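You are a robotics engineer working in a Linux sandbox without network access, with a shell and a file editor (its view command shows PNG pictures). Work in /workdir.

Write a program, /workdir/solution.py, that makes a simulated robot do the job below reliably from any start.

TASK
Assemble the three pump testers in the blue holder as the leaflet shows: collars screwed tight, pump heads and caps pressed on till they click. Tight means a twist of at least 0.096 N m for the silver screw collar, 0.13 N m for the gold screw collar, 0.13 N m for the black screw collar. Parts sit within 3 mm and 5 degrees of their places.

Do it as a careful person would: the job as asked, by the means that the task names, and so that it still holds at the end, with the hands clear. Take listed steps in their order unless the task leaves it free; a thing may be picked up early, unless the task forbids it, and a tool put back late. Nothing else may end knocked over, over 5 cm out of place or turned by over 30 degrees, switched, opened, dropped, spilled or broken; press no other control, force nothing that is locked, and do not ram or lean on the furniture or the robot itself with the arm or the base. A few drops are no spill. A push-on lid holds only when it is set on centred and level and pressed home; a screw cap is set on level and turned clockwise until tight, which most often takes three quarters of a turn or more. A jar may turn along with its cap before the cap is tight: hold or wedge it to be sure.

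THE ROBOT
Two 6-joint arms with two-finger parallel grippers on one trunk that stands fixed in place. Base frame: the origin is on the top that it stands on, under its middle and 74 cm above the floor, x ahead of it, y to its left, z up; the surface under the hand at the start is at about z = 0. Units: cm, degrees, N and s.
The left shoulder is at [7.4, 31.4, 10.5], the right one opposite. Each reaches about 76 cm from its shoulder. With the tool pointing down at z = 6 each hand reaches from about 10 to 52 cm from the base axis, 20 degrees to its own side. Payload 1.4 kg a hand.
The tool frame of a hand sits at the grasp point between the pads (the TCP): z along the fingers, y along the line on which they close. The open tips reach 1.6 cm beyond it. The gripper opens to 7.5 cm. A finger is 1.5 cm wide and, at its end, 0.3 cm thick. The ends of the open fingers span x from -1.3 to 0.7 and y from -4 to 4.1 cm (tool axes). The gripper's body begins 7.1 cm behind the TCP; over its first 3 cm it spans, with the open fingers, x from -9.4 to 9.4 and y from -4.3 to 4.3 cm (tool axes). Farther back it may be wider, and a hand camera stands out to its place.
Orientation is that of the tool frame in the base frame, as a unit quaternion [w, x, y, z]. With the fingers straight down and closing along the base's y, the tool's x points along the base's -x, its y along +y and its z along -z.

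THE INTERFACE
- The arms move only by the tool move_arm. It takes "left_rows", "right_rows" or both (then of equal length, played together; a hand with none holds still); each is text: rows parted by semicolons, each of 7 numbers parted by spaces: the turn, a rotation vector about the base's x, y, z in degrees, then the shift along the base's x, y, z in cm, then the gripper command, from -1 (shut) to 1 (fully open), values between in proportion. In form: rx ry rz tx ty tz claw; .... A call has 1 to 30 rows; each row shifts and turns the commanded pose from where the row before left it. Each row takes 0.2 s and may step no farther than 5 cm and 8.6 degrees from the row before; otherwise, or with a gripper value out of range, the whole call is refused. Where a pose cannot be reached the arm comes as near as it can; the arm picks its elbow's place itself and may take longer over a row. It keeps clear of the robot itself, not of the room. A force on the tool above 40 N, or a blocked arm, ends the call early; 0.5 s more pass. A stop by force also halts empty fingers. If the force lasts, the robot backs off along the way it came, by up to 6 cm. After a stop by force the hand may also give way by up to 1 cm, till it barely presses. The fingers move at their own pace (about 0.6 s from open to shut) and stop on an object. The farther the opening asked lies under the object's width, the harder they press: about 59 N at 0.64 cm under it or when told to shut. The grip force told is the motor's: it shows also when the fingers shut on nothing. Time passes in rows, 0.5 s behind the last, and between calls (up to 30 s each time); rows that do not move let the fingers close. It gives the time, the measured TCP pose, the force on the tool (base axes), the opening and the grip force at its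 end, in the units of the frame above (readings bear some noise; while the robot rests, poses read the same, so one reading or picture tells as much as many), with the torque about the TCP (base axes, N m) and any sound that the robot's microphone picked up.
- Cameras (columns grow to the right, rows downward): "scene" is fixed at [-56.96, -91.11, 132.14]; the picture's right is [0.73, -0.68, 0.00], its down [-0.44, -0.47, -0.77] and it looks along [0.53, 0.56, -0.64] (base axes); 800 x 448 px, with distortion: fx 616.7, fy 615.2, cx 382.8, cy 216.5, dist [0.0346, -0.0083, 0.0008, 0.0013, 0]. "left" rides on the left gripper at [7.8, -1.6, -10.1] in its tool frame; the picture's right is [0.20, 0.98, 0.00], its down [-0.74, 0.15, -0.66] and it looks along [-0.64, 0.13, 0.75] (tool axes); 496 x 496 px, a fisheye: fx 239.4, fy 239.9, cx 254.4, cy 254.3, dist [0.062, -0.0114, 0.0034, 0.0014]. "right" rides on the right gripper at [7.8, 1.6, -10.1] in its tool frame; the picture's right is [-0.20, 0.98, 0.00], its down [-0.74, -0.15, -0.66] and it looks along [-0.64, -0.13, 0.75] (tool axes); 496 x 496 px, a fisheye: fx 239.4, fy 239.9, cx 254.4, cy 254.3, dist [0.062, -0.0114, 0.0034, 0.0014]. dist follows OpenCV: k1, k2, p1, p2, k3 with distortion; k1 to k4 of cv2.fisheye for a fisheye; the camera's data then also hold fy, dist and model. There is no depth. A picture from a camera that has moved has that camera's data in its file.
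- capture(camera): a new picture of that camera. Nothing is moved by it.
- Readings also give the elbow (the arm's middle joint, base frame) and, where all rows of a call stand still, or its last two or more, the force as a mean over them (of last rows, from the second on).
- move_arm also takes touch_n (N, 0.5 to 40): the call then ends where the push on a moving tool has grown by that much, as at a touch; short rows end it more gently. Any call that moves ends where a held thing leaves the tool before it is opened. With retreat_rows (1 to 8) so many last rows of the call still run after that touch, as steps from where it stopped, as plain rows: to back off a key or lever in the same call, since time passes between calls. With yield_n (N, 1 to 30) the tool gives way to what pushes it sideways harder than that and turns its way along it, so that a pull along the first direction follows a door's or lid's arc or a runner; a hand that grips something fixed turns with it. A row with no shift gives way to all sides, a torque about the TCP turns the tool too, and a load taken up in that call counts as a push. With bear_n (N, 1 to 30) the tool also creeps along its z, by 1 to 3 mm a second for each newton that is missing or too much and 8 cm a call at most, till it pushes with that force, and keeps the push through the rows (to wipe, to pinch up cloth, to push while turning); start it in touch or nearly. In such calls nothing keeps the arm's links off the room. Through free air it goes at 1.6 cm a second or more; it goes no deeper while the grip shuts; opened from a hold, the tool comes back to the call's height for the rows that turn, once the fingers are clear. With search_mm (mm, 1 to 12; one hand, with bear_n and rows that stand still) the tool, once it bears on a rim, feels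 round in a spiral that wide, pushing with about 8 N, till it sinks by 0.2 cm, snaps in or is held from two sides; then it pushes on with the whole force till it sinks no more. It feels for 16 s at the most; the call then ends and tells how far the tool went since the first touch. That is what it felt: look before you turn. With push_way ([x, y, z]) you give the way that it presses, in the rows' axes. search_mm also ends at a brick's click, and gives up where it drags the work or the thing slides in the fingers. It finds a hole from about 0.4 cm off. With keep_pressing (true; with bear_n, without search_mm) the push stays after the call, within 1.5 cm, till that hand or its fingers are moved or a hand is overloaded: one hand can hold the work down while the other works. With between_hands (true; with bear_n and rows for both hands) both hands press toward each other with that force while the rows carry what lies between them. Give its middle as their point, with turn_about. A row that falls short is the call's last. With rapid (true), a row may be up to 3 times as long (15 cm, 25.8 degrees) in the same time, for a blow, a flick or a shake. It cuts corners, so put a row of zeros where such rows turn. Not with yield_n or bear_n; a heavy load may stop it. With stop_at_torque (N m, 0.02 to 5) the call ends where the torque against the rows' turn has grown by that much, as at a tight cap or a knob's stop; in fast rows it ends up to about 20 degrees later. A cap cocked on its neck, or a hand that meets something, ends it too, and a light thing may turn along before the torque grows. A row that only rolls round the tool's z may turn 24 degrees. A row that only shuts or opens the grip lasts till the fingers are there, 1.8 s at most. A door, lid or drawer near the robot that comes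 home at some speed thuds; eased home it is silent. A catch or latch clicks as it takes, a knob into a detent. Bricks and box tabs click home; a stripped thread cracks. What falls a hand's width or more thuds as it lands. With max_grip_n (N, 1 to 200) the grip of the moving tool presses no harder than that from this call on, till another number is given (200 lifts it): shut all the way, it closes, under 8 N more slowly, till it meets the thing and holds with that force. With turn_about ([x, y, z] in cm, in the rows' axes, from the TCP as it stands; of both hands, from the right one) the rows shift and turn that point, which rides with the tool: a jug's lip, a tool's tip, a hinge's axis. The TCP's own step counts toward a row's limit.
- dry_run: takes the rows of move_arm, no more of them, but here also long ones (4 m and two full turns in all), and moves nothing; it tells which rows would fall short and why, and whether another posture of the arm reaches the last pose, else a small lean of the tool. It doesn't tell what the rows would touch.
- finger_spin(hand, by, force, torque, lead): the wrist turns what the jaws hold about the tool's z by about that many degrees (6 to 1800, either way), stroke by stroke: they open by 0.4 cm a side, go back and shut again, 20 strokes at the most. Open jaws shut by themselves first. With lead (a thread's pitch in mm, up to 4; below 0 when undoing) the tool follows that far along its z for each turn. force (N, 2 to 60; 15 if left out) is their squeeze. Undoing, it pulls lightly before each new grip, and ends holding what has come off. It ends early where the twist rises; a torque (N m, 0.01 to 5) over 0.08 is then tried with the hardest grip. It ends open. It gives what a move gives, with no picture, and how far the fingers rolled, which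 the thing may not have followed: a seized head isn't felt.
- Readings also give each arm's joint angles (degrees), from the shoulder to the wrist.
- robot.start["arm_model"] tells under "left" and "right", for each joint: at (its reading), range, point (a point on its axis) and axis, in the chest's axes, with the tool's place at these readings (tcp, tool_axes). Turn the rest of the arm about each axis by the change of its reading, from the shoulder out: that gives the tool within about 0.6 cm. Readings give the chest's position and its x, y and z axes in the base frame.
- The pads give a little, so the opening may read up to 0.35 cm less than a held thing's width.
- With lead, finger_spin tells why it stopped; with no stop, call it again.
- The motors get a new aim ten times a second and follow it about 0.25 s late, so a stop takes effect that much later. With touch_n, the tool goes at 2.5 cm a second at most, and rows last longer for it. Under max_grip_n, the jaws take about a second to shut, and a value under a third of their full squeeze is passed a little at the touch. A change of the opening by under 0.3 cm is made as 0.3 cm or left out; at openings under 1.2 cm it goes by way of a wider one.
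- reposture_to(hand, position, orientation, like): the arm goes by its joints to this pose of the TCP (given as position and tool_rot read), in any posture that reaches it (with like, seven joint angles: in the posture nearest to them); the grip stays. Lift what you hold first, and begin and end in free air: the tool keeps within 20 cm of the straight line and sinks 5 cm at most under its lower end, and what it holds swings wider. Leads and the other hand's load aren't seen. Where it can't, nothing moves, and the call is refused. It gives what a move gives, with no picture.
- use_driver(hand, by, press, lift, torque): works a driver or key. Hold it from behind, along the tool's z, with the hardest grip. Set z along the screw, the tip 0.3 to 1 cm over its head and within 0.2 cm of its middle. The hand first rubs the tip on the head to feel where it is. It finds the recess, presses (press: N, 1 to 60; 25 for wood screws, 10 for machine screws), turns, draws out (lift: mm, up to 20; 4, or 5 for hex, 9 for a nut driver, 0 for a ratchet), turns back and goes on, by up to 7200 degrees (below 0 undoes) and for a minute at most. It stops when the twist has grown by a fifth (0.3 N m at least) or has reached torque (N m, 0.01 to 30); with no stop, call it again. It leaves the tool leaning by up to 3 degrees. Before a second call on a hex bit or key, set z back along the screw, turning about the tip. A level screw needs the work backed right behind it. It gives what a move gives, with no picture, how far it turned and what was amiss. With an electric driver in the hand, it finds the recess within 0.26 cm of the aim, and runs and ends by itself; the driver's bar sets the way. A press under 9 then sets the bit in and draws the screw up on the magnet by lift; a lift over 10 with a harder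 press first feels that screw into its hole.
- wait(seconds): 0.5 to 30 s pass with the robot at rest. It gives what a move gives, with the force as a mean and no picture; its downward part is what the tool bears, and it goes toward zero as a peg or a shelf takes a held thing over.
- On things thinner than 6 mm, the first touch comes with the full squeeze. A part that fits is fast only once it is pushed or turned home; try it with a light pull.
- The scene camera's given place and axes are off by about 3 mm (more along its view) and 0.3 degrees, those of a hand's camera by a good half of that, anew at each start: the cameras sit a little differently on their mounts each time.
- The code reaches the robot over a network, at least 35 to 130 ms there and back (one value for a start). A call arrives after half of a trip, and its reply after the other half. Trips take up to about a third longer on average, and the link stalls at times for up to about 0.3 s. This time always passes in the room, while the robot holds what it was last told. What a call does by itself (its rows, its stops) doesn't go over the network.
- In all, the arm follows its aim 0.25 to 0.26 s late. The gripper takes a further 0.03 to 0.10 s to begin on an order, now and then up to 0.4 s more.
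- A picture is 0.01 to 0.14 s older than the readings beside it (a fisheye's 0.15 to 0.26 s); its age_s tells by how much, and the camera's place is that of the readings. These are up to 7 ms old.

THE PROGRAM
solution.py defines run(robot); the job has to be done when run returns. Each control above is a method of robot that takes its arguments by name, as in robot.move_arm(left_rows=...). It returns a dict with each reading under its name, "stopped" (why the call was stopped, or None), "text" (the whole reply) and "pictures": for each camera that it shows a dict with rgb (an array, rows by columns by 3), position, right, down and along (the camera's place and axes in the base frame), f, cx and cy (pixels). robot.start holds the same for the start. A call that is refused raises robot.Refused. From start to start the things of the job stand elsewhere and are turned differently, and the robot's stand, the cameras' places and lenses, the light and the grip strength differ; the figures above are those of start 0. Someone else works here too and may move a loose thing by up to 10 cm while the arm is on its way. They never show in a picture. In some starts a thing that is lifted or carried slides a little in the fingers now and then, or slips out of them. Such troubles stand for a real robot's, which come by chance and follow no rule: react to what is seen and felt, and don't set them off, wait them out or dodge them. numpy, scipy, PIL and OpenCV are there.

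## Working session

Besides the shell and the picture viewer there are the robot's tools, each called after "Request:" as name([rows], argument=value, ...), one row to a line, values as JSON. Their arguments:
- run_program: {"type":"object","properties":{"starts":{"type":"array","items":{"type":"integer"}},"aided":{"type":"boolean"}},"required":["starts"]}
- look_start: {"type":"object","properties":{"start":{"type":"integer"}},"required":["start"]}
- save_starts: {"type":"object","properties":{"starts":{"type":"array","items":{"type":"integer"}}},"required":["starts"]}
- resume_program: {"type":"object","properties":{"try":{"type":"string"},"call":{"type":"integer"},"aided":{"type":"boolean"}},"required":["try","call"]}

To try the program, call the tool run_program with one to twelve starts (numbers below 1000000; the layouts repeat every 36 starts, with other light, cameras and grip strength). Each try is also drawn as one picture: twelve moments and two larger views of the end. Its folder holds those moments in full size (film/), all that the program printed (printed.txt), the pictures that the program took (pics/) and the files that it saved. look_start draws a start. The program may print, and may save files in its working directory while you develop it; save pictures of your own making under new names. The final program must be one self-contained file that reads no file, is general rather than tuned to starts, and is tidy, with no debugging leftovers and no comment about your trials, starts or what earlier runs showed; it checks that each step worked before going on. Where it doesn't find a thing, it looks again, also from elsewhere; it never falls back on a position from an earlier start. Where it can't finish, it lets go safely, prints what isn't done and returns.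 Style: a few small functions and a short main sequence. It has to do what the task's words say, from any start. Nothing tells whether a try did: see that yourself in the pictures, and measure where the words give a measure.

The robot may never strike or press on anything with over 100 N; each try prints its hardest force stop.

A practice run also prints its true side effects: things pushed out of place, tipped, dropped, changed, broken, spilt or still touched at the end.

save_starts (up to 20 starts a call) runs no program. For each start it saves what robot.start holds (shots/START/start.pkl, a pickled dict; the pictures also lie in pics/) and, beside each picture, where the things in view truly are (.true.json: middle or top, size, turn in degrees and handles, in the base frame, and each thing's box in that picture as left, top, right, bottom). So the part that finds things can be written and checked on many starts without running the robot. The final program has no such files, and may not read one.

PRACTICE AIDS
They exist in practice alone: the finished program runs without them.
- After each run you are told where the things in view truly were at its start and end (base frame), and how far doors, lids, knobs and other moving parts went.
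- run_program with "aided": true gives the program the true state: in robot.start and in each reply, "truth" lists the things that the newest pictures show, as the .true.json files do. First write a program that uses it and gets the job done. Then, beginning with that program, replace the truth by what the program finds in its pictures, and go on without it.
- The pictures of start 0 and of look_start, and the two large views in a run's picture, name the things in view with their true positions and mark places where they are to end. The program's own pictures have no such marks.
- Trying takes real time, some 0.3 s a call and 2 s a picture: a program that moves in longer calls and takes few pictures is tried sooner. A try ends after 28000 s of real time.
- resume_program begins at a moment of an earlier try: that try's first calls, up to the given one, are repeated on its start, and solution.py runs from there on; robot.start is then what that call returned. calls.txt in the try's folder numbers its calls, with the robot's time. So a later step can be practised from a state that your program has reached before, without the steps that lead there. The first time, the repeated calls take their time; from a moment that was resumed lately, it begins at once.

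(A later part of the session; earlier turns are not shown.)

View /workdir/v/sc0.png

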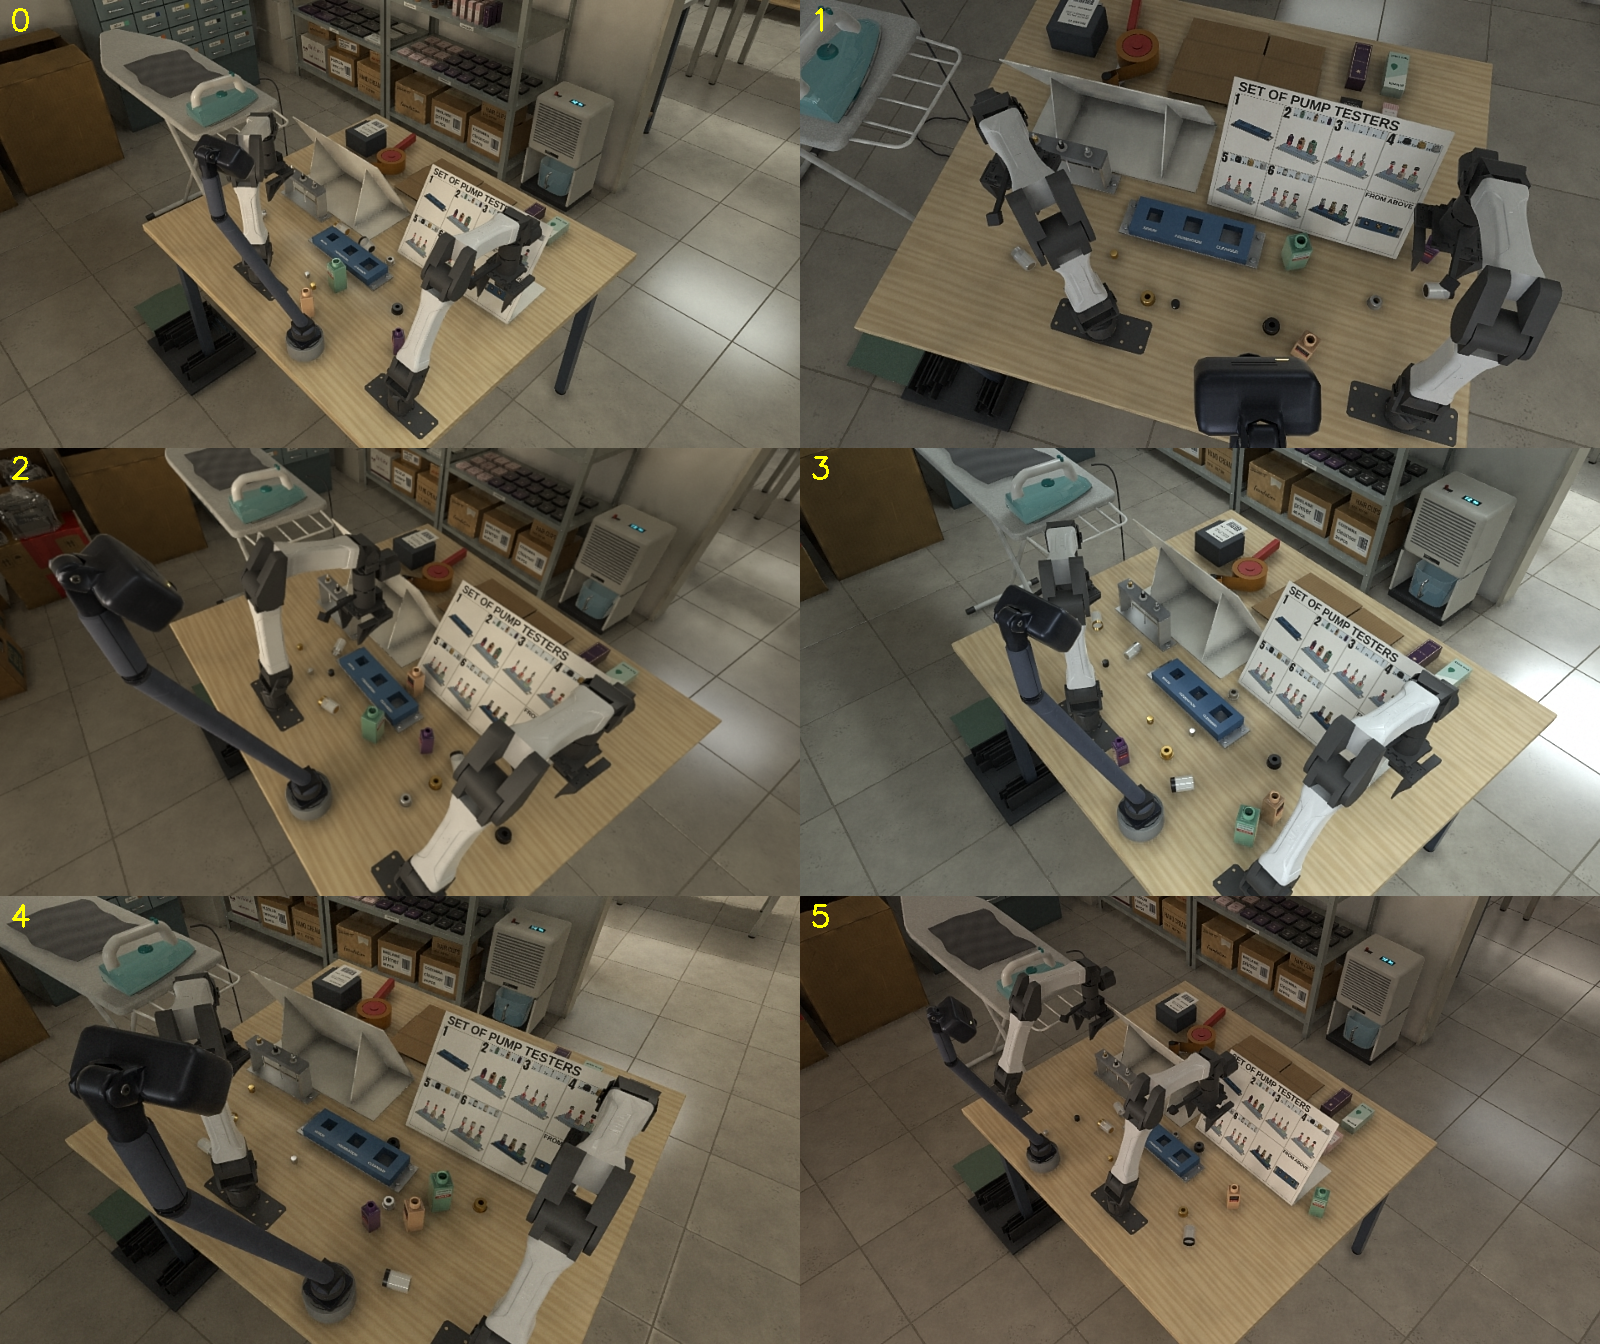

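View /workdir/v/sc1.png

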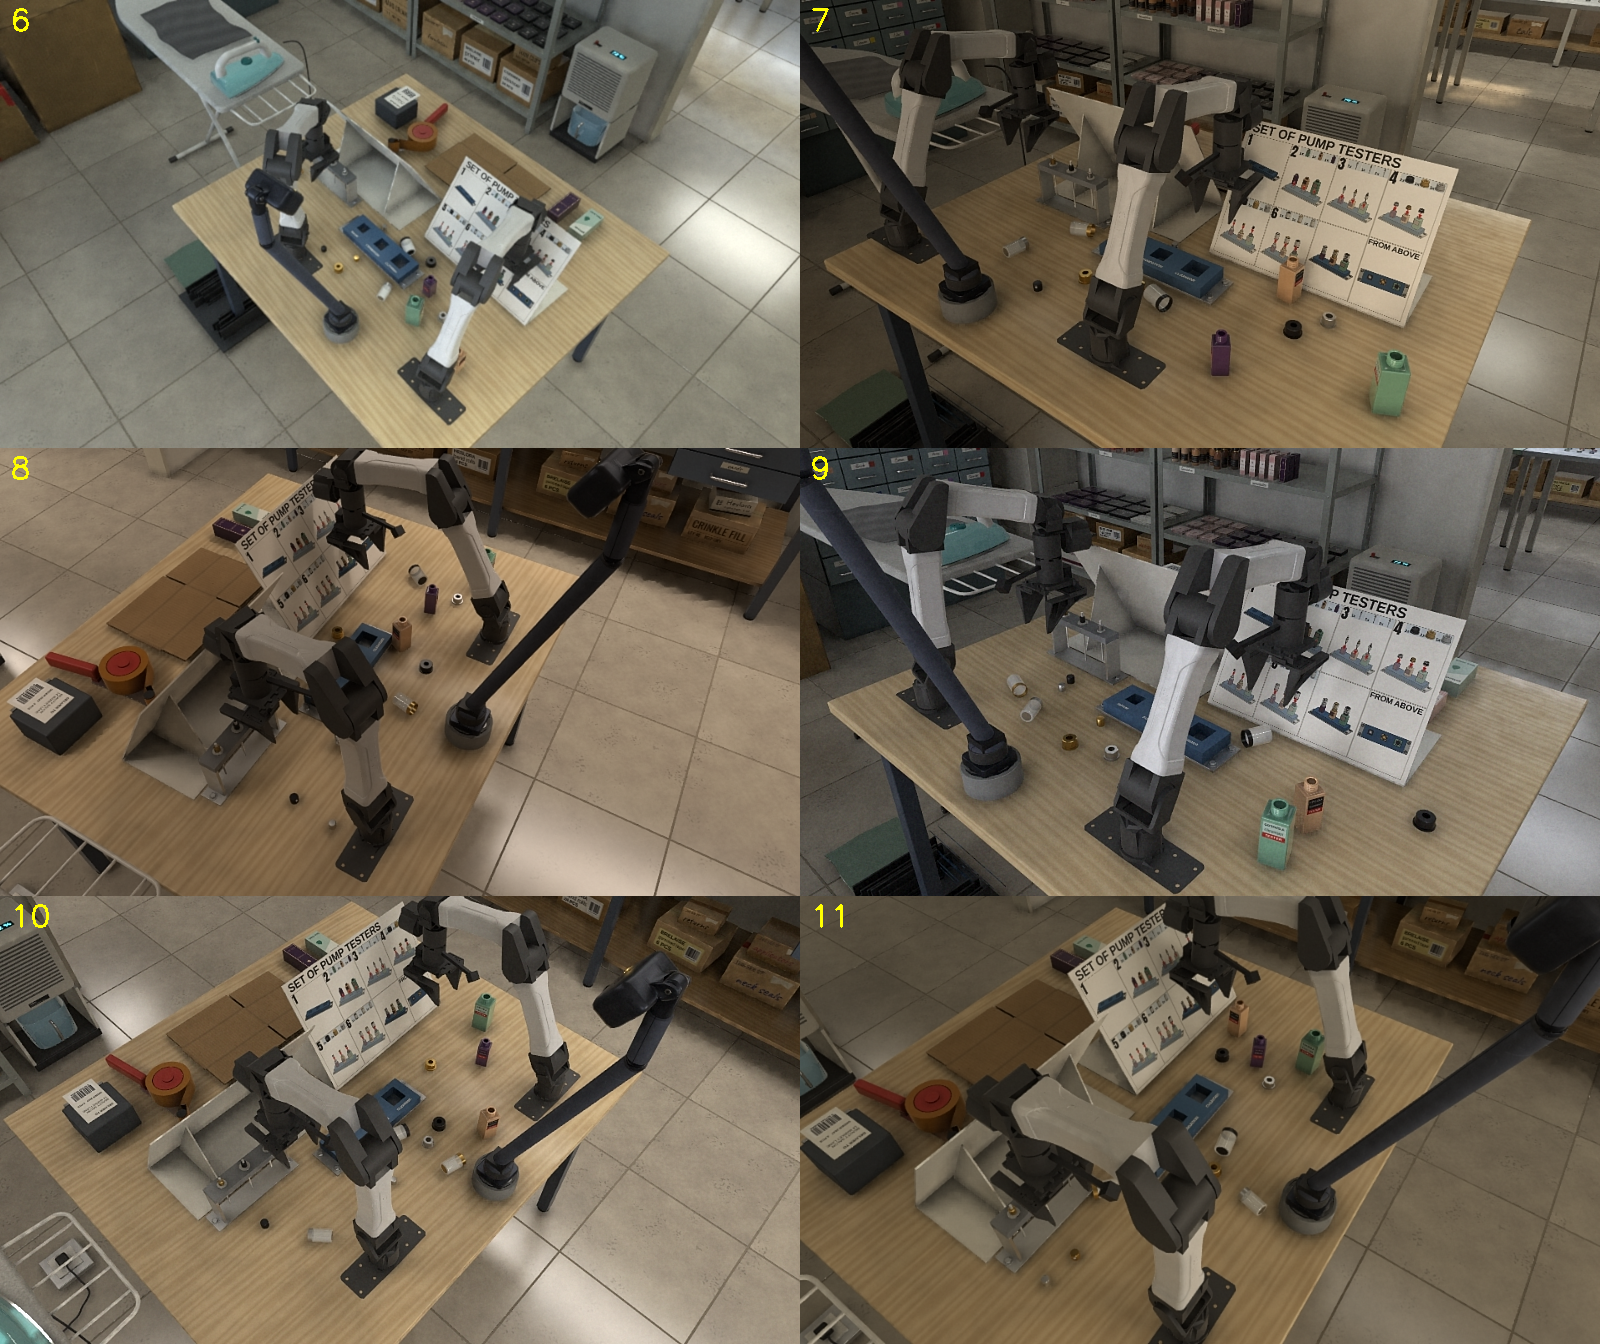

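```bash
cd /workdir; cat > truth.py <<'E'
import json,pickle
def truth(i):
    d={}
    for c in ('scene','left','right'):
        for x in json.load(open(f'/workdir/shots/{i}/pics/000_{c}.true.json'))['things']:
            d[x['name']]=x
    return d
def start(i): return pickle.load(open(f'/workdir/shots/{i}/start.pkl','rb'))
E
python3 -c "
from truth import *
import numpy as np
names=set()
for i in range(36):
    d=truth(i); names|=set(d)
    f=lambda n: (d[n]['centre'][:2],d[n]['yaw']) if n in d else None
    print(i,len(d),f('short dip tube pump'),f('long dip tube pump'),f('medium dip tube pump'),f('tester leaflet'),f('carton leaflet'),[d[n]['tilt'] for n in d if 'cap' in n or 'coll' in n or 'head' in n or 'bottle' in n])
print(names)
"
cat > plotl.py <<'E'
from truth import *
import numpy as np,cv2
S=4
ims=[]
col={'serum':(150,0,150),'foundation':(100,150,230),'cleanser':(100,200,100),'silver':(150,150,150),'gold':(0,180,230),'black':(0,0,0),'short':(255,0,0),'medium':(255,0,0),'long':(255,0,0)}
for i in range(36):
    im=np.full((62*S,150*S//1,3),255,np.uint8)
    P=lambda x,y:(int((70-y)*S),int((58-x)*S))
    for n,t in truth(i).items():
        x,y=t['centre'][:2]
        if 'leaflet' in n:
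            cv2.line(im,P(x-9.6,y-21),P(x-9.6,y+21),(0,0,255),1);continue
        c=col[n.split()[0]]
        if 'bottle' in n or 'cap' in n:
            a=np.radians(t['yaw']);w,h=t['size'][0]/2,(t['size'][2] if 'cap' in n else t['size'][0])/2
            pts=[P(x+np.cos(a)*u*h-np.sin(a)*v*w,y+np.sin(a)*u*h+np.cos(a)*v*w) for u,v in((1,1),(1,-1),(-1,-1),(-1,1))]
            cv2.fillPoly(im,[np.array(pts)],c) if 'bottle' in n else cv2.polylines(im,[np.array(pts)],True,c,2)
        else: cv2.circle(im,P(x,y),int(t['size'][0]/2*S),c,-1)
    for y in (30,-30): cv2.circle(im,P(6,y),4*S,(200,200,200),1)
    cv2.circle(im,P(0,0),4*S,(200,200,200),1)
    cv2.putText(im,str(i),(5,25),0,0.8,(0,0,255),2); cv2.rectangle(im,(0,0),(im.shape[1]-1,im.shape[0]-1),(0,0,0))
    ims.append(im)
for k in range(2):
    cv2.imwrite(f'v/lay{k}.png',np.vstack([np.hstack(ims[18*k+3*r:18*k+3*r+3]) for r in range(6)]))
E
python3 plotl.py
```

```text
0 16 ([38.0, 43.0], -90.0) ([38.0, 49.0], -90.0) ([38.0, 55.0], -90.0) ([54.1, -11.0], -88.0) None [0, 0, 0, 0, 0, 90, 0, 0, 90, 0, 0, 90]
1 16 ([38.0, 43.0], -90.0) ([38.0, 49.0], -90.0) ([38.0, 55.0], -90.0) ([47.5, -4.6], -92.0) ([50.6, 41.0], 90.0) [0, 0, 0, 0, 90, 0, 0, 90, 0, 0, 90]
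2 16 ([38.0, 43.0], -90.0) ([38.0, 49.0], -90.0) ([38.0, 55.0], -90.0) None ([50.6, 41.0], 90.0) [0, 0, 0, 0, 0, 90, 0, 0, 90, 0, 0, 90]
3 16 ([38.0, 43.0], -90.0) ([38.0, 49.0], -90.0) ([38.0, 55.0], -90.0) ([53.6, -4.7], -89.0) None [0, 0, 0, 0, 0, 90, 0, 0, 90, 0, 0, 90]
4 16 ([38.0, 43.0], -90.0) ([38.0, 49.0], -90.0) ([38.0, 55.0], -90.0) ([54.3, -8.4], -90.0) None [0, 0, 0, 0, 0, 90, 0, 0, 90, 0, 0, 90]
5 16 ([38.0, 3.0], -90.0) ([38.0, 9.0], -90.0) ([38.0, 15.0], -90.0) ([53.9, -44.5], -90.0) ([50.6, 1.0], 90.0) [0, 0, 0, 0, 90, 0, 0, 90, 0, 0, 90]
6 16 ([33.0, 38.0], -90.0) ([33.0, 44.0], -90.0) ([33.0, 50.0], -90.0) ([49.3, -13.3], -91.0) None [0, 0, 0, 0, 0, 90, 0, 0, 90, 0, 0, 90]
7 16 ([38.0, 3.0], -90.0) ([38.0, 9.0], -90.0) ([38.0, 15.0], -90.0) ([51.2, -48.4], -89.0) None [0, 0, 0, 0, 0, 90, 0, 0, 90, 0, 0, 90]
8 16 ([38.0, 23.0], -90.0) ([38.0, 29.0], -90.0) ([38.0, 35.0], -90.0) ([54.1, -23.4], -90.0) None [0, 0, 0, 0, 0, 90, 0, 0, 90, 0, 0, 90]
9 16 ([38.0, 13.0], -90.0) ([38.0, 19.0], -90.0) ([38.0, 25.0], -90.0) ([54.1, -33.2], -88.0) ([50.6, 11.0], 90.0) [0, 0, 0, 0, 90, 0, 0, 90, 0, 0, 90]
10 16 ([38.0, 33.0], -90.0) ([38.0, 39.0], -90.0) ([38.0, 45.0], -90.0) ([54.7, -14.1], -88.0) None [0, 0, 0, 0, 0, 90, 0, 0, 90, 0, 0, 90]
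11 16 None ([38.0, 29.0], -90.0) ([38.0, 35.0], -90.0) ([53.4, -25.0], -90.0) ([50.6, 21.0], 90.0) [0, 0, 0, 0, 0, 90, 0, 0, 90, 0, 0, 90]
12 16 ([38.0, 13.0], -90.0) ([38.0, 19.0], -90.0) ([38.0, 25.0], -90.0) ([50.0, -34.2], -86.0) ([50.6, 11.0], 90.0) [0, 0, 0, 0, 90, 0, 0, 90, 0, 0]
13 16 ([38.0, 43.0], -90.0) ([38.0, 49.0], -90.0) ([38.0, 55.0], -90.0) None ([50.6, 41.0], 90.0) [0, 0, 0, 0, 0, 90, 0, 0, 90, 0, 0, 90]
14 16 ([38.0, 33.0], -90.0) ([38.0, 39.0], -90.0) ([38.0, 45.0], -90.0) ([54.2, -18.4], -89.0) None [0, 0, 0, 0, 0, 90, 0, 0, 90, 0, 0, 90]
15 16 ([38.0, 38.0], -90.0) ([38.0, 44.0], -90.0) ([38.0, 50.0], -90.0) ([54.5, -11.8], -89.0) None [0, 0, 0, 0, 0, 90, 0, 0, 90, 0, 0, 90]
16 16 ([38.0, 33.0], -90.0) None ([38.0, 45.0], -90.0) ([53.0, -14.7], -88.0) ([50.6, 31.0], 90.0) [0, 0, 0, 0, 0, 90, 0, 0, 90, 0, 0, 90]
17 16 ([38.0, 23.0], -90.0) ([38.0, 29.0], -90.0) ([38.0, 35.0], -90.0) ([54.5, -28.7], -88.0) None [0, 0, 0, 0, 0, 90, 0, 0, 90, 0, 0, 90]
18 16 ([38.0, 43.0], -90.0) ([38.0, 49.0], -90.0) ([38.0, 55.0], -90.0) ([54.0, -3.3], -92.0) None [0, 0, 0, 0, 0, 90, 0, 0, 90, 0, 0, 90]
19 16 ([38.0, 38.0], -90.0) ([38.0, 44.0], -90.0) ([38.0, 50.0], -90.0) ([53.4, -10.0], -90.0) None [0, 0, 0, 0, 0, 90, 0, 0, 90, 0, 0, 90]
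20 16 ([38.0, 33.0], -90.0) ([38.0, 39.0], -90.0) ([38.0, 45.0], -90.0) ([53.4, -15.0], -90.0) None [0, 0, 0, 0, 0, 90, 0, 0, 90, 0, 0, 90]
21 16 None ([38.0, 39.0], -90.0) ([38.0, 45.0], -90.0) ([46.0, -15.0], -97.0) ([50.6, 31.0], 90.0) [0, 0, 0, 0, 0, 90, 0, 0, 90, 0, 0, 90]
22 16 ([38.0, 33.0], -90.0) ([38.0, 39.0], -90.0) ([38.0, 45.0], -90.0) ([53.4, -15.0], -90.0) None [0, 0, 0, 0, 0, 90, 0, 0, 90, 0, 0, 90]
23 16 ([38.0, 13.0], -90.0) ([38.0, 19.0], -90.0) ([38.0, 25.0], -90.0) ([54.0, -36.2], -90.0) None [0, 0, 0, 0, 0, 90, 0, 0, 90, 0, 0, 90]
24 16 None ([38.0, 29.0], -90.0) ([38.0, 35.0], -90.0) ([55.1, -24.3], -90.0) ([50.6, 21.0], 90.0) [0, 0, 0, 0, 0, 90, 0, 0, 90, 0, 0, 90]
25 16 ([38.0, 43.0], -90.0) ([38.0, 49.0], -90.0) ([38.0, 55.0], -90.0) None ([50.6, 41.0], 90.0) [0, 0, 0, 0, 0, 90, 0, 0, 90, 0, 0, 90]
26 16 ([38.0, 43.0], -90.0) ([38.0, 49.0], -90.0) ([38.0, 55.0], -90.0) ([51.7, -2.8], -90.0) None [0, 0, 0, 0, 0, 90, 0, 0, 90, 0, 0, 90]
27 16 ([38.0, 33.0], -90.0) ([38.0, 39.0], -90.0) ([38.0, 45.0], -90.0) ([54.7, -20.3], -91.0) None [0, 0, 0, 0, 0, 90, 0, 0, 90, 0, 0, 90]
28 16 ([38.0, 33.0], -90.0) ([38.0, 39.0], -90.0) ([38.0, 45.0], -90.0) ([55.0, -18.0], -90.0) None [0, 0, 0, 0, 0, 90, 0, 0, 90, 0, 0, 90]
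29 16 ([38.0, 13.0], -90.0) ([38.0, 19.0], -90.0) ([38.0, 25.0], -90.0) ([53.9, -35.8], -90.0) None [0, 0, 0, 0, 0, 90, 0, 0, 90, 0, 0, 90]
30 16 ([38.0, 33.0], -90.0) None ([38.0, 45.0], -90.0) ([52.9, -14.1], -88.0) ([50.6, 31.0], 90.0) [0, 0, 0, 0, 0, 90, 0, 0, 90, 0, 0, 90]
31 16 ([38.0, 43.0], -90.0) ([38.0, 49.0], -90.0) ([38.0, 55.0], -90.0) None ([50.6, 41.0], 90.0) [0, 0, 0, 0, 0, 90, 0, 0, 90, 0, 0, 90]
32 16 ([38.0, 43.0], -90.0) ([38.0, 49.0], -90.0) ([38.0, 55.0], -90.0) None ([50.6, 41.0], 90.0) [0, 0, 0, 0, 0, 90, 0, 0, 90, 0, 0, 90]
33 16 ([38.0, 23.0], -90.0) ([38.0, 29.0], -90.0) ([38.0, 35.0], -90.0) ([49.7, -26.5], -87.0) None [0, 0, 0, 0, 0, 90, 0, 0, 90, 0, 0, 90]
34 16 ([38.0, 3.0], -90.0) ([38.0, 9.0], -90.0) ([38.0, 15.0], -90.0) ([54.1, -45.6], -90.0) None [0, 0, 0, 0, 0, 90, 0, 0, 90, 0, 0, 90]
35 16 ([33.0, 38.0], -90.0) ([33.0, 44.0], -90.0) ([33.0, 50.0], -90.0) ([49.6, -9.6], -90.0) None [0, 0, 0, 0, 0, 90, 0, 0, 90, 0, 0, 90]
{'silver screw collar', 'tester leaflet', 'black rimmed cap', 'medium dip tube pump', 'silver rimmed cap', 'silver pump head', 'black screw collar', 'gold screw collar', 'serum tester bottle', 'cleanser tester bottle', 'short dip tube pump', 'gold rimmed cap', 'carton leaflet', 'black pump head', 'long dip tube pump', 'foundation tester bottle', 'bronzer box', 'gold pump head'}Traceback (most recent call last):
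  File "/workdir/plotl.py", line 13, in <module>
    c=col[n.split()[0]]
      ~~~^^^^^^^^^^^^^^
KeyError: 'bronzer'
```

View /workdir/v/lay0.png

```text
The path /workdir/v/lay0.png does not exist. Please provide a valid path.
```

```bash
cd /workdir; sed -i "s/c=col\[n.split()\[0\]\]/c=col.get(n.split()[0],(0,0,255))/" plotl.py; python3 plotl.py
```

```text
(no output)
```

View /workdir/v/lay0.png

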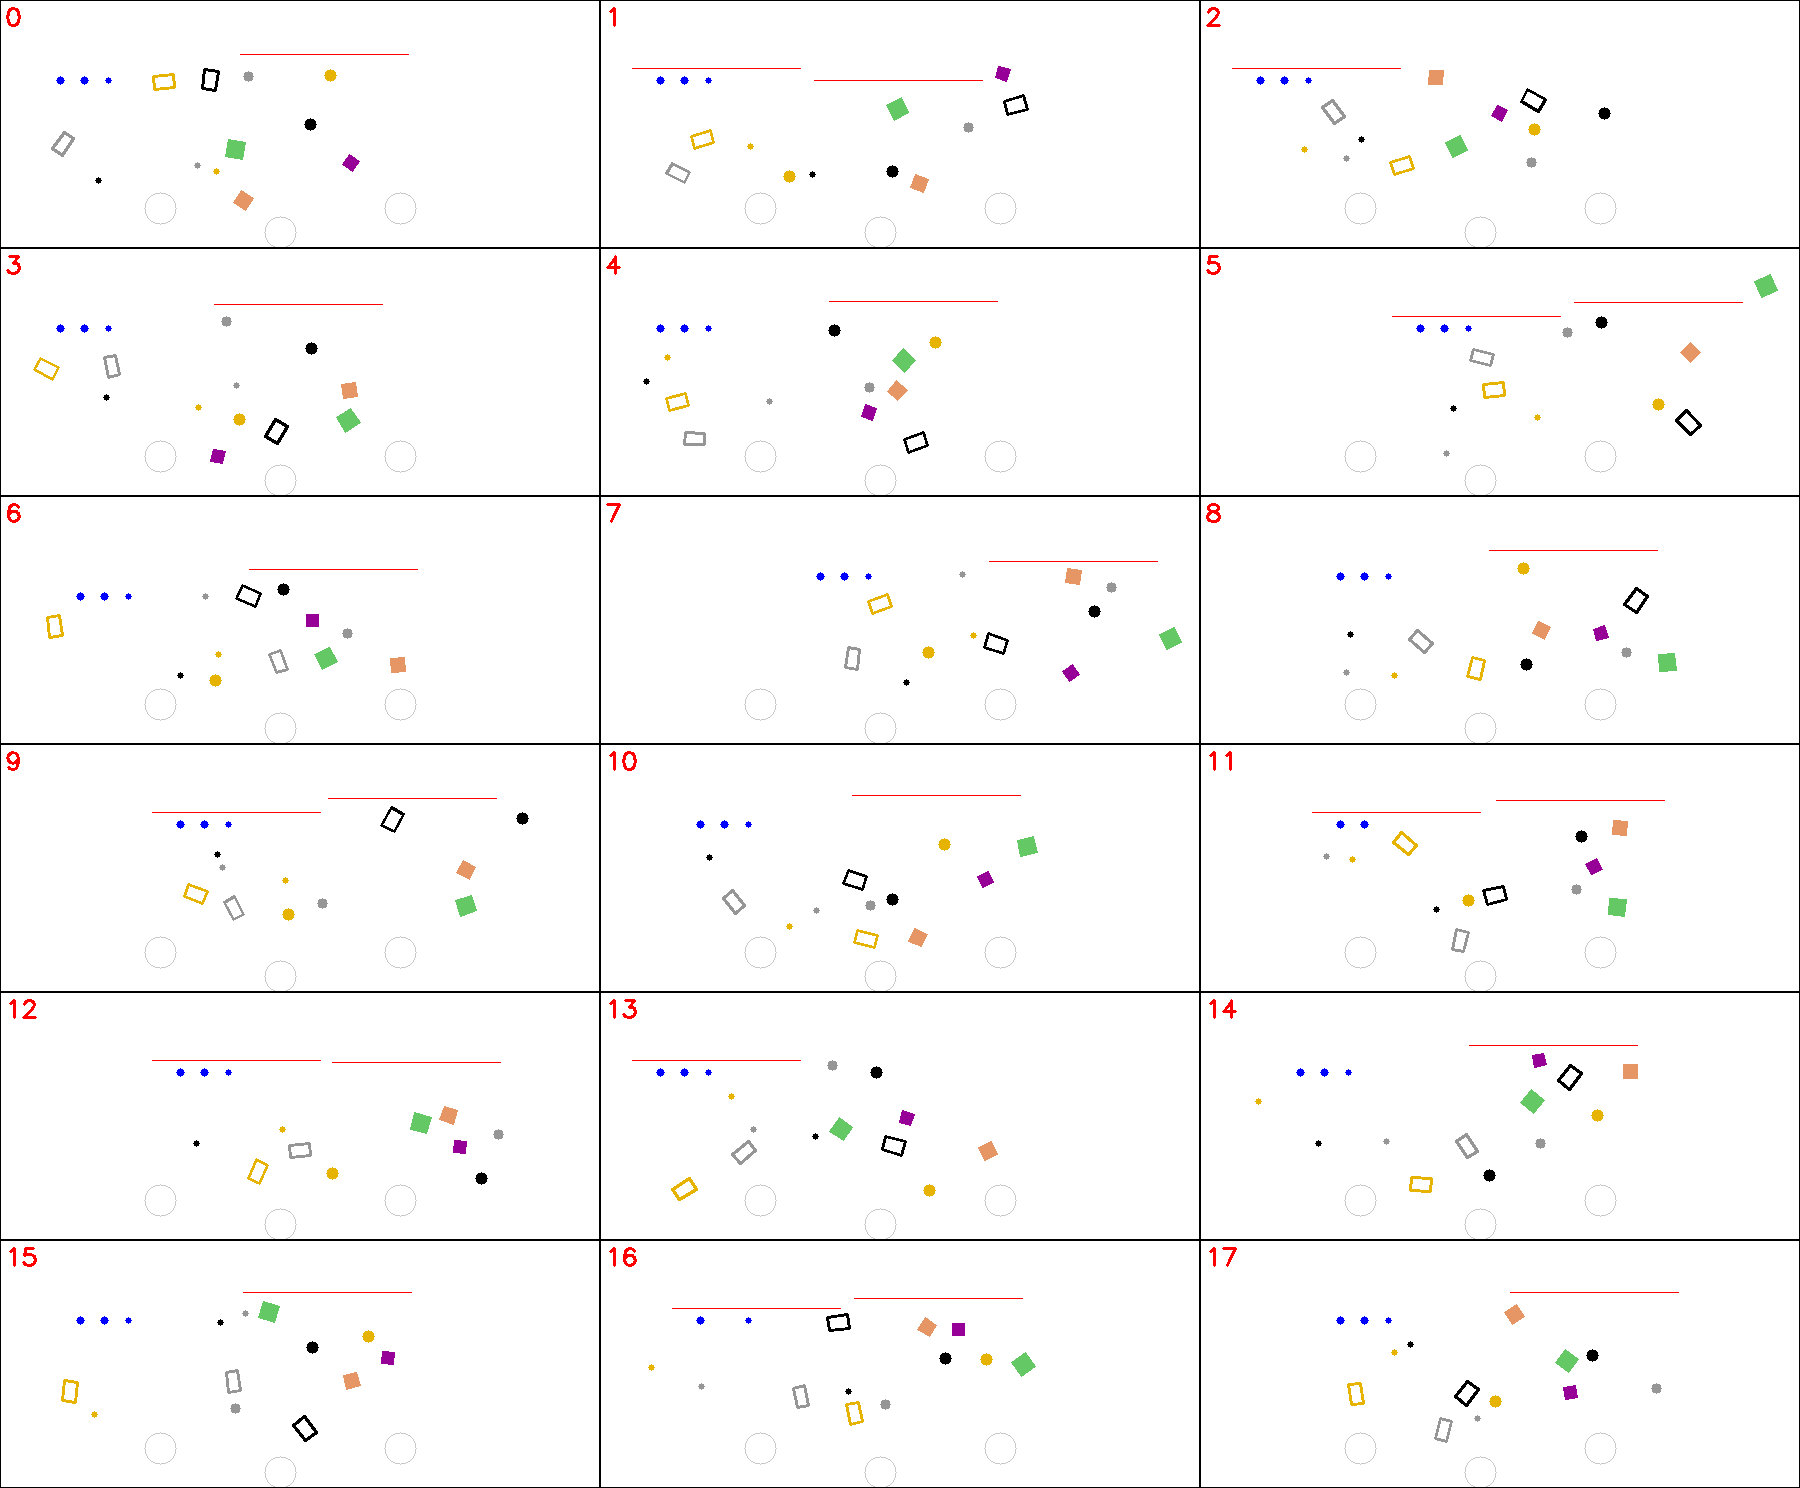

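View /workdir/v/lay1.png

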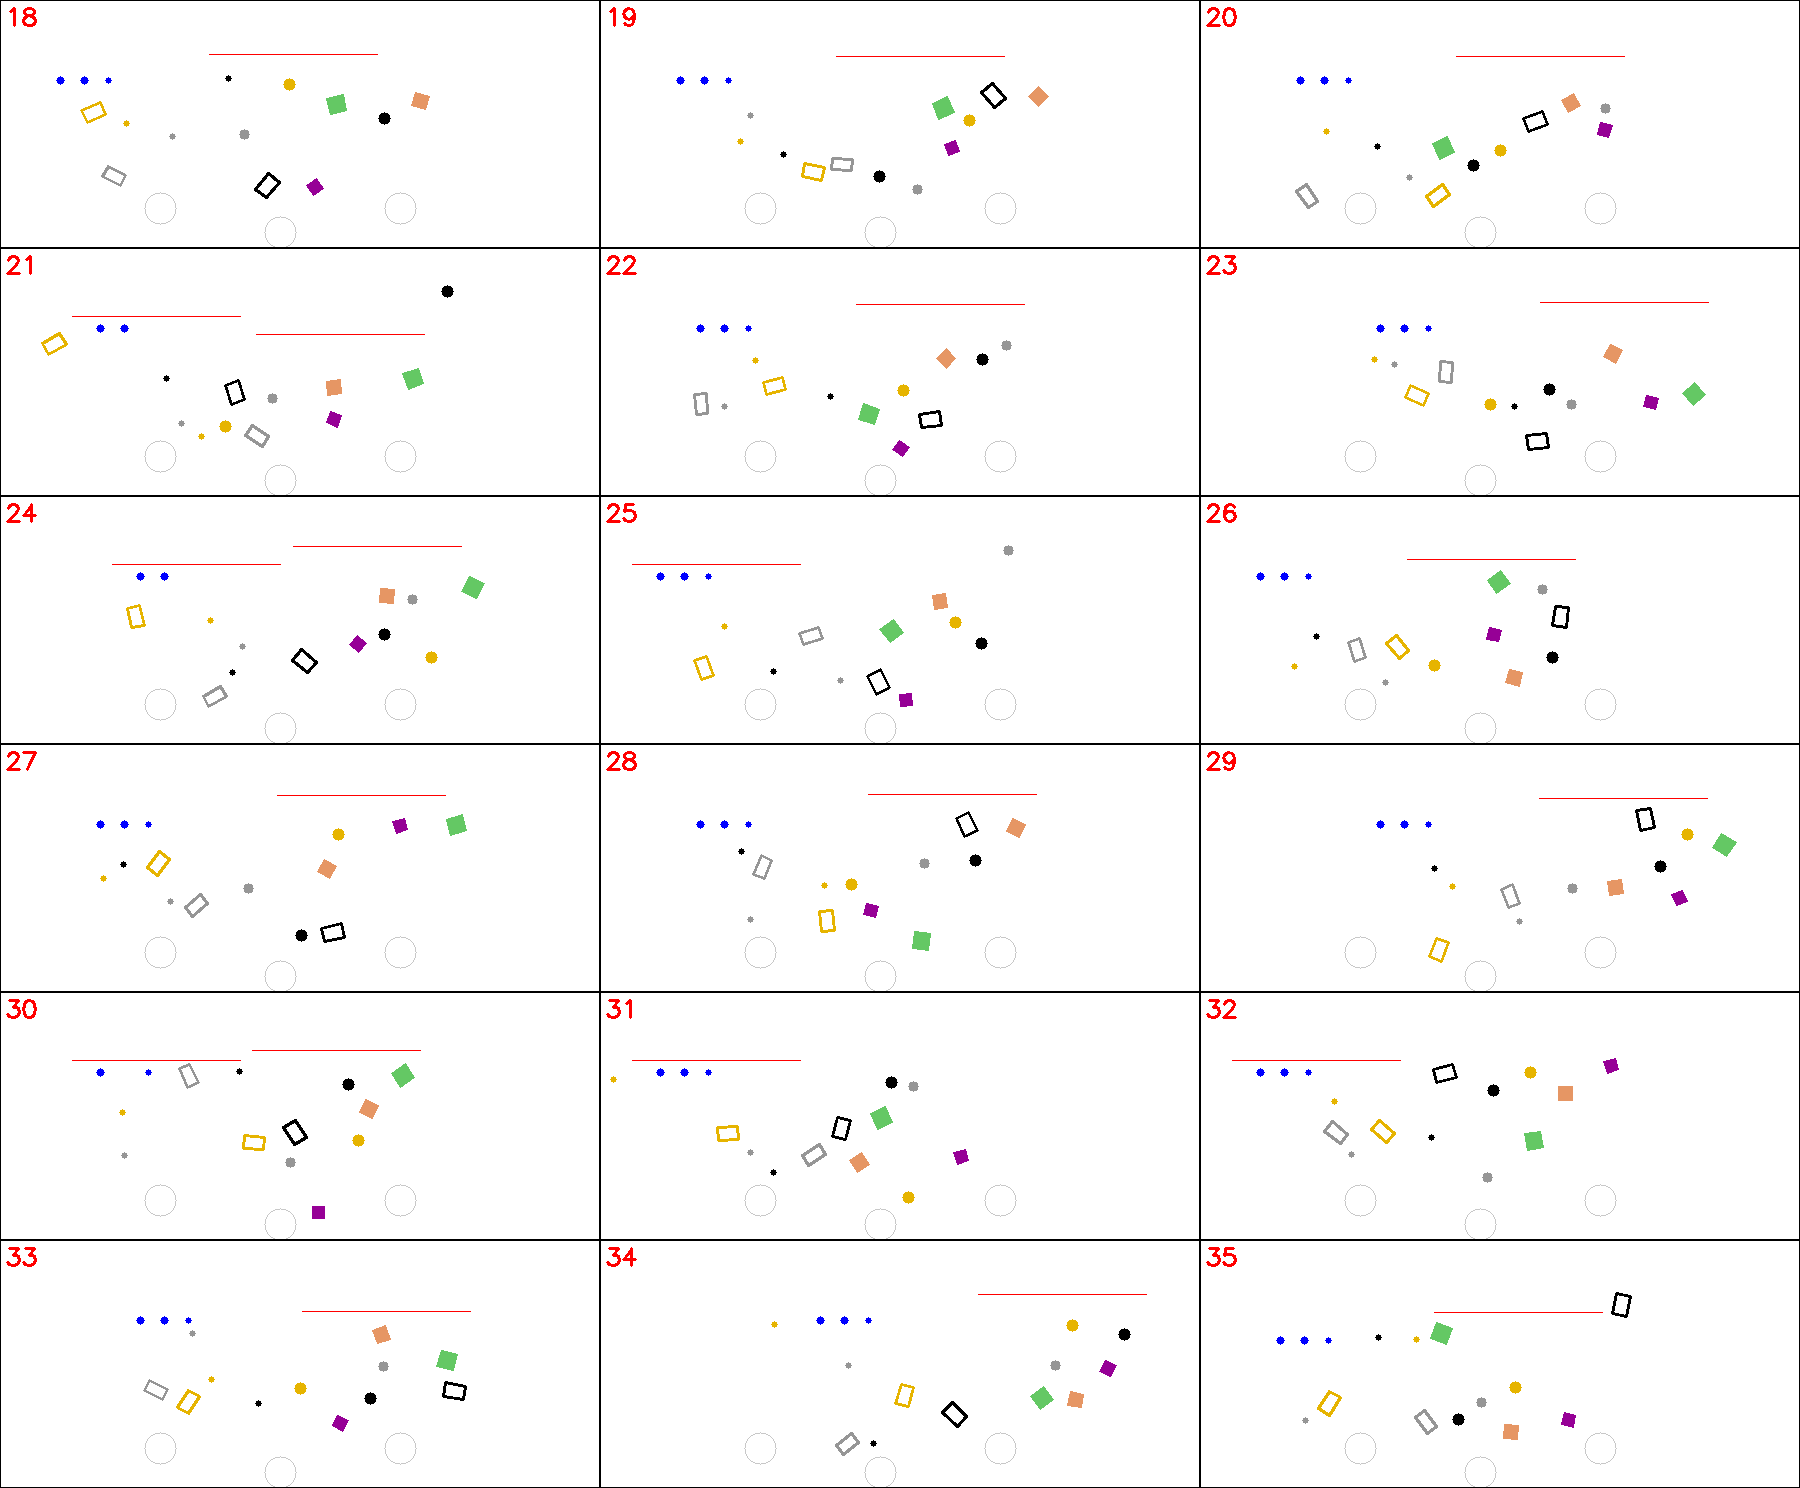

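```bash
cd /workdir; cat > solution.py <<'E'
import numpy as np, pickle, time, os, sys
from scipy.spatial.transform import Rotation as Rot
DOWN=np.array([[-1.,0,0],[0,1,0],[0,0,-1]])
def quat(q): return Rot.from_quat([q[1],q[2],q[3],q[0]]).as_matrix()
def rv(v): return Rot.from_rotvec(np.radians(v)).as_matrix()
class A:
    def __init__(s,robot,h):
        s.r=robot;s.h=h;s.last=robot.start
        s.p=np.array(robot.start[h+'_position']);s.R=quat(robot.start[h+'_tool_rot']);s.g=1
    def go(s,p,R,g=None,**k):
        if g is not None: s.g=g
        p=np.array(p,float);d=p-s.p;w=np.degrees(Rot.from_matrix(R@s.R.T).as_rotvec())
        n=int(max(1,np.ceil(np.linalg.norm(d)/3),np.ceil(np.linalg.norm(w)/7)))
        row=' '.join('%.4f'%v for v in [*(w/n),*(d/n),s.g])
        t=time.time()
        s.last=s.r.move_arm(**{s.h+'_rows':';'.join([row]*n)},**k)
        s.p,s.R=p,R
        e=np.array(s.last[s.h+'_position'])-p
        print(s.h,'go',p,'err',e.round(2),np.degrees(Rot.from_matrix(quat(s.last[s.h+'_tool_rot'])@R.T).as_rotvec()).round(1),s.last['stopped'],s.last['clock'],list(s.last.get('pictures',{})),round(time.time()-t,2))
        return s.last
def run(robot):
    print(os.getcwd(),os.listdir('.'),sys.version,os.path.exists('/workdir/truth.py'))
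    print([m for m in dir(robot) if not m.startswith('_')])
    L=A(robot,'left');R=A(robot,'right')
    r=R.go([30,-29,25],DOWN); print(r['text']); print(r.keys())
    R.go([30,-12,25],DOWN)
    for y in (-14,-2):
        for z,x in ((20,36),(12,33)):
            R.go([x,y,z],rv([0,-25,0])@DOWN)
            r=robot.capture(camera='right')
    print(r['text'],r.keys())
    R.go([30,-12,25],DOWN)
    R.go([25,-30,25],DOWN)
    L.go([22,50,22],DOWN)
    for p in ([31,20,22],[33,27,10],[33,20,10],[31,49,19],[24,54,7],[16,45,6]):
        L.go([L.p[0],L.p[1],max(p[2],L.p[2],18)],DOWN)
        L.go([p[0],p[1],L.p[2]],DOWN)
        L.go(p,DOWN)
        r=robot.capture(camera='left')
    print(robot.dry_run(left_rows='0 0 0 50 0 0 1')['text'])
E
```

```text
(no output)
```

Request:
run_program(starts=[0], aided=true)

```text
start 0: the program ran to its end; ended at 36 s after 38 calls; force stops 0; side effects: none; picture: runs/003_start0/film.png
truly, at the start (base frame, cm): serum tester bottle middle [17.2, -17.8, 4.1], turned -126.0 degrees; short dip tube pump middle [38.0, 43.0, 8.5], turned -90.0 degrees; foundation tester bottle middle [7.9, 9.1, 4.6], turned -122.0 degrees; medium dip tube pump middle [38.0, 55.0, 8.0], turned -90.0 degrees; cleanser tester bottle middle [20.6, 11.1, 5.3], turned -100.0 degrees; long dip tube pump middle [38.0, 49.0, 7.3], turned -90.0 degrees; silver screw collar middle [38.8, 7.8, 0.9], turned -180.0 degrees; silver pump head middle [16.7, 20.6, 0.8], turned 100.0 degrees; silver rimmed cap middle [22.1, 54.2, 1.4], turned 144.0 degrees; gold screw collar middle [39.2, -12.5, 0.9], turned -171.0 degrees; gold pump head middle [15.1, 15.8, 0.8], turned 45.0 degrees; gold rimmed cap middle [37.5, 29.1, 1.6], turned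 -85.0 degrees; black screw collar middle [26.8, -7.7, 0.9], turned 69.0 degrees; black pump head middle [13.0, 45.3, 0.8], turned -45.0 degrees; black rimmed cap middle [38.0, 17.4, 1.8], turned -8.0 degrees; tester leaflet middle [54.1, -11.0, 13.3], turned -88.0 degrees
truly, at the end (base frame, cm): serum tester bottle middle [17.2, -17.8, 4.1], turned -126.0 degrees; short dip tube pump middle [38.0, 43.0, 8.5], turned -90.0 degrees; foundation tester bottle middle [7.9, 9.1, 4.6], turned -122.0 degrees; medium dip tube pump middle [38.0, 55.0, 8.0], turned -90.0 degrees; cleanser tester bottle middle [20.6, 11.1, 5.3], turned -100.0 degrees; long dip tube pump middle [38.0, 49.0, 7.3], turned -90.0 degrees; silver screw collar middle [38.8, 7.8, 0.9], turned -180.0 degrees; silver pump head middle [16.7, 20.6, 0.8], turned 100.0 degrees; silver rimmed cap middle [22.1, 54.2, 1.4], turned 144.0 degrees; gold screw collar middle [39.2, -12.5, 0.9], turned -171.0 degrees; gold pump head middle [15.1, 15.8, 0.8], turned 45.0 degrees; gold rimmed cap middle [37.5, 29.1, 1.6], turned -85.0 degrees; black screw collar middle [26.8, -7.7, 0.9], turned 69.0 degrees; black pump head middle [13.0, 45.3, 0.8], turned -45.0 degrees; black rimmed cap middle [38.0, 17.4, 1.8], turned -8.0 degrees; tester leaflet middle [54.1, -11.0, 13.3], turned -88.0 degrees
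truly, parts that move: brown shipping carton back top flap turns from 90 (shut) to 0 (open) degrees: 0 at the start, 0 to 0 on the way, 0 at the end
tion', 'chest axes', 'truth', 'pictures'])
right go [ 30. -12.  25.] err [ 6.52 -8.03 -8.92] [0.9 0.  0. ] None 2.8 [] 0.94
right go [ 36. -14.  20.] err [ 6.28 -7.55 -9.22] [0.9 1.6 0.1] None 4.2 [] 0.8
right go [ 33. -14.  12.] err [ 6.37 -7.81 -8.98] [0.8 1.2 0.4] None 5.3 [] 0.69
right go [36. -2. 20.] err [ 6.31 -7.99 -8.82] [1.3 0.2 0.4] None 6.9 [] 0.88
right go [33. -2. 12.] err [ 6.3  -7.97 -9.44] [0.4 1.7 0.4] None 8.1 [] 1.25
taken dict_keys(['stopped', 'text', 'taken', 'truth', 'pictures'])
right go [ 30. -12.  25.] err [ 6.25 -7.86 -8.91] [ 0.3 -0.5 -0.3] None 9.9 [] 1.06
right go [ 25. -30.  25.] err [ 6.4  -7.87 -9.13] [0.  1.6 0.1] None 11.9 [] 1.16
left go [22. 50. 22.] err [ 0.04  0.44 -3.99] [ 1.1 -0.6  0.1] None 13.0 [] 1.02
left go [22. 50. 22.] err [ 0.06  0.47 -3.99] [ 1.1 -0.7  0.1] None 13.8 [] 0.42
left go [31. 20. 22.] err [-0.2   1.08 -4.17] [-0.5 -1.1 -0.6] None 16.5 [] 1.48
left go [31. 20. 22.] err [-0.21  1.09 -4.17] [-0.5 -1.  -0.5] None 17.2 [] 0.42
left go [31. 20. 22.] err [-0.21  1.09 -4.17] [-0.5 -1.  -0.5] None 18.0 [] 0.46
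left go [33. 27. 22.] err [-0.29  0.93 -4.24] [-0.1 -1.1  0. ] None 19.2 [] 0.72
left go [33. 27. 10.] err [ 4.8   0.64 -0.33] [ -1.  -16.    0.1] None 20.5 [] 1.04
left go [33. 27. 18.] err [-0.26  1.04 -4.14] [-0.1 -1.4  0.2] None 21.7 [] 0.95
left go [33. 20. 18.] err [-0.23  1.12 -4.19] [-0.6 -1.3 -0.2] None 22.9 [] 0.66
left go [33. 20. 10.] err [0.08 1.03 2.31] [-0.8 -2.1 -0.3] stopped in row 3 (left hand): the arm was blocked (forearm on something outside); the commanded pose is now the measured one 23.9 [] 1.0
left go [33. 20. 19.] err [-0.09  1.05 -0.9 ] [-0.9 -2.5 -0.5] None 25.1 [] 0.64
left go [31. 49. 19.] err [ 0.16 -3.81 -1.07] [ 0.1 -2.5  0. ] None 27.4 [] 1.27
left go [31. 49. 19.] err [ 0.17 -3.81 -1.07] [ 0.1 -2.5  0. ] None 28.1 [] 0.45
left go [31. 49. 19.] err [ 0.17 -3.81 -1.07] [ 0.1 -2.5  0. ] None 28.9 [] 0.44
left go [24. 54. 19.] err [ 0.25 -3.76 -1.23] [-0.5 -1.4 -0.2] None 30.1 [] 0.67
left go [24. 54.  7.] err [ 0.25 -3.71 -0.47] [ 0.5 -2.3 -0.5] None 31.4 [] 0.8
left go [24. 54. 18.] err [ 0.18 -3.81 -1.58] [-0.3 -1.5 -0.3] None 32.8 [] 0.76
left go [16. 45. 18.] err [ 0.45 -3.39 -1.09] [ 0.2 -2.4 -0.6] None 34.4 [] 0.81
left go [16. 45.  6.] err [ 0.14 -3.63 -0.7 ] [ 0.2 -2.2 -0.7] None 35.7 [] 1.08
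left hand would fall short: row 1 (row 1: joint 4 at its end (1 is at the shoulder); short by 15.1 cm and 0.0 degrees; no clear posture reaches the last pose from here)
```

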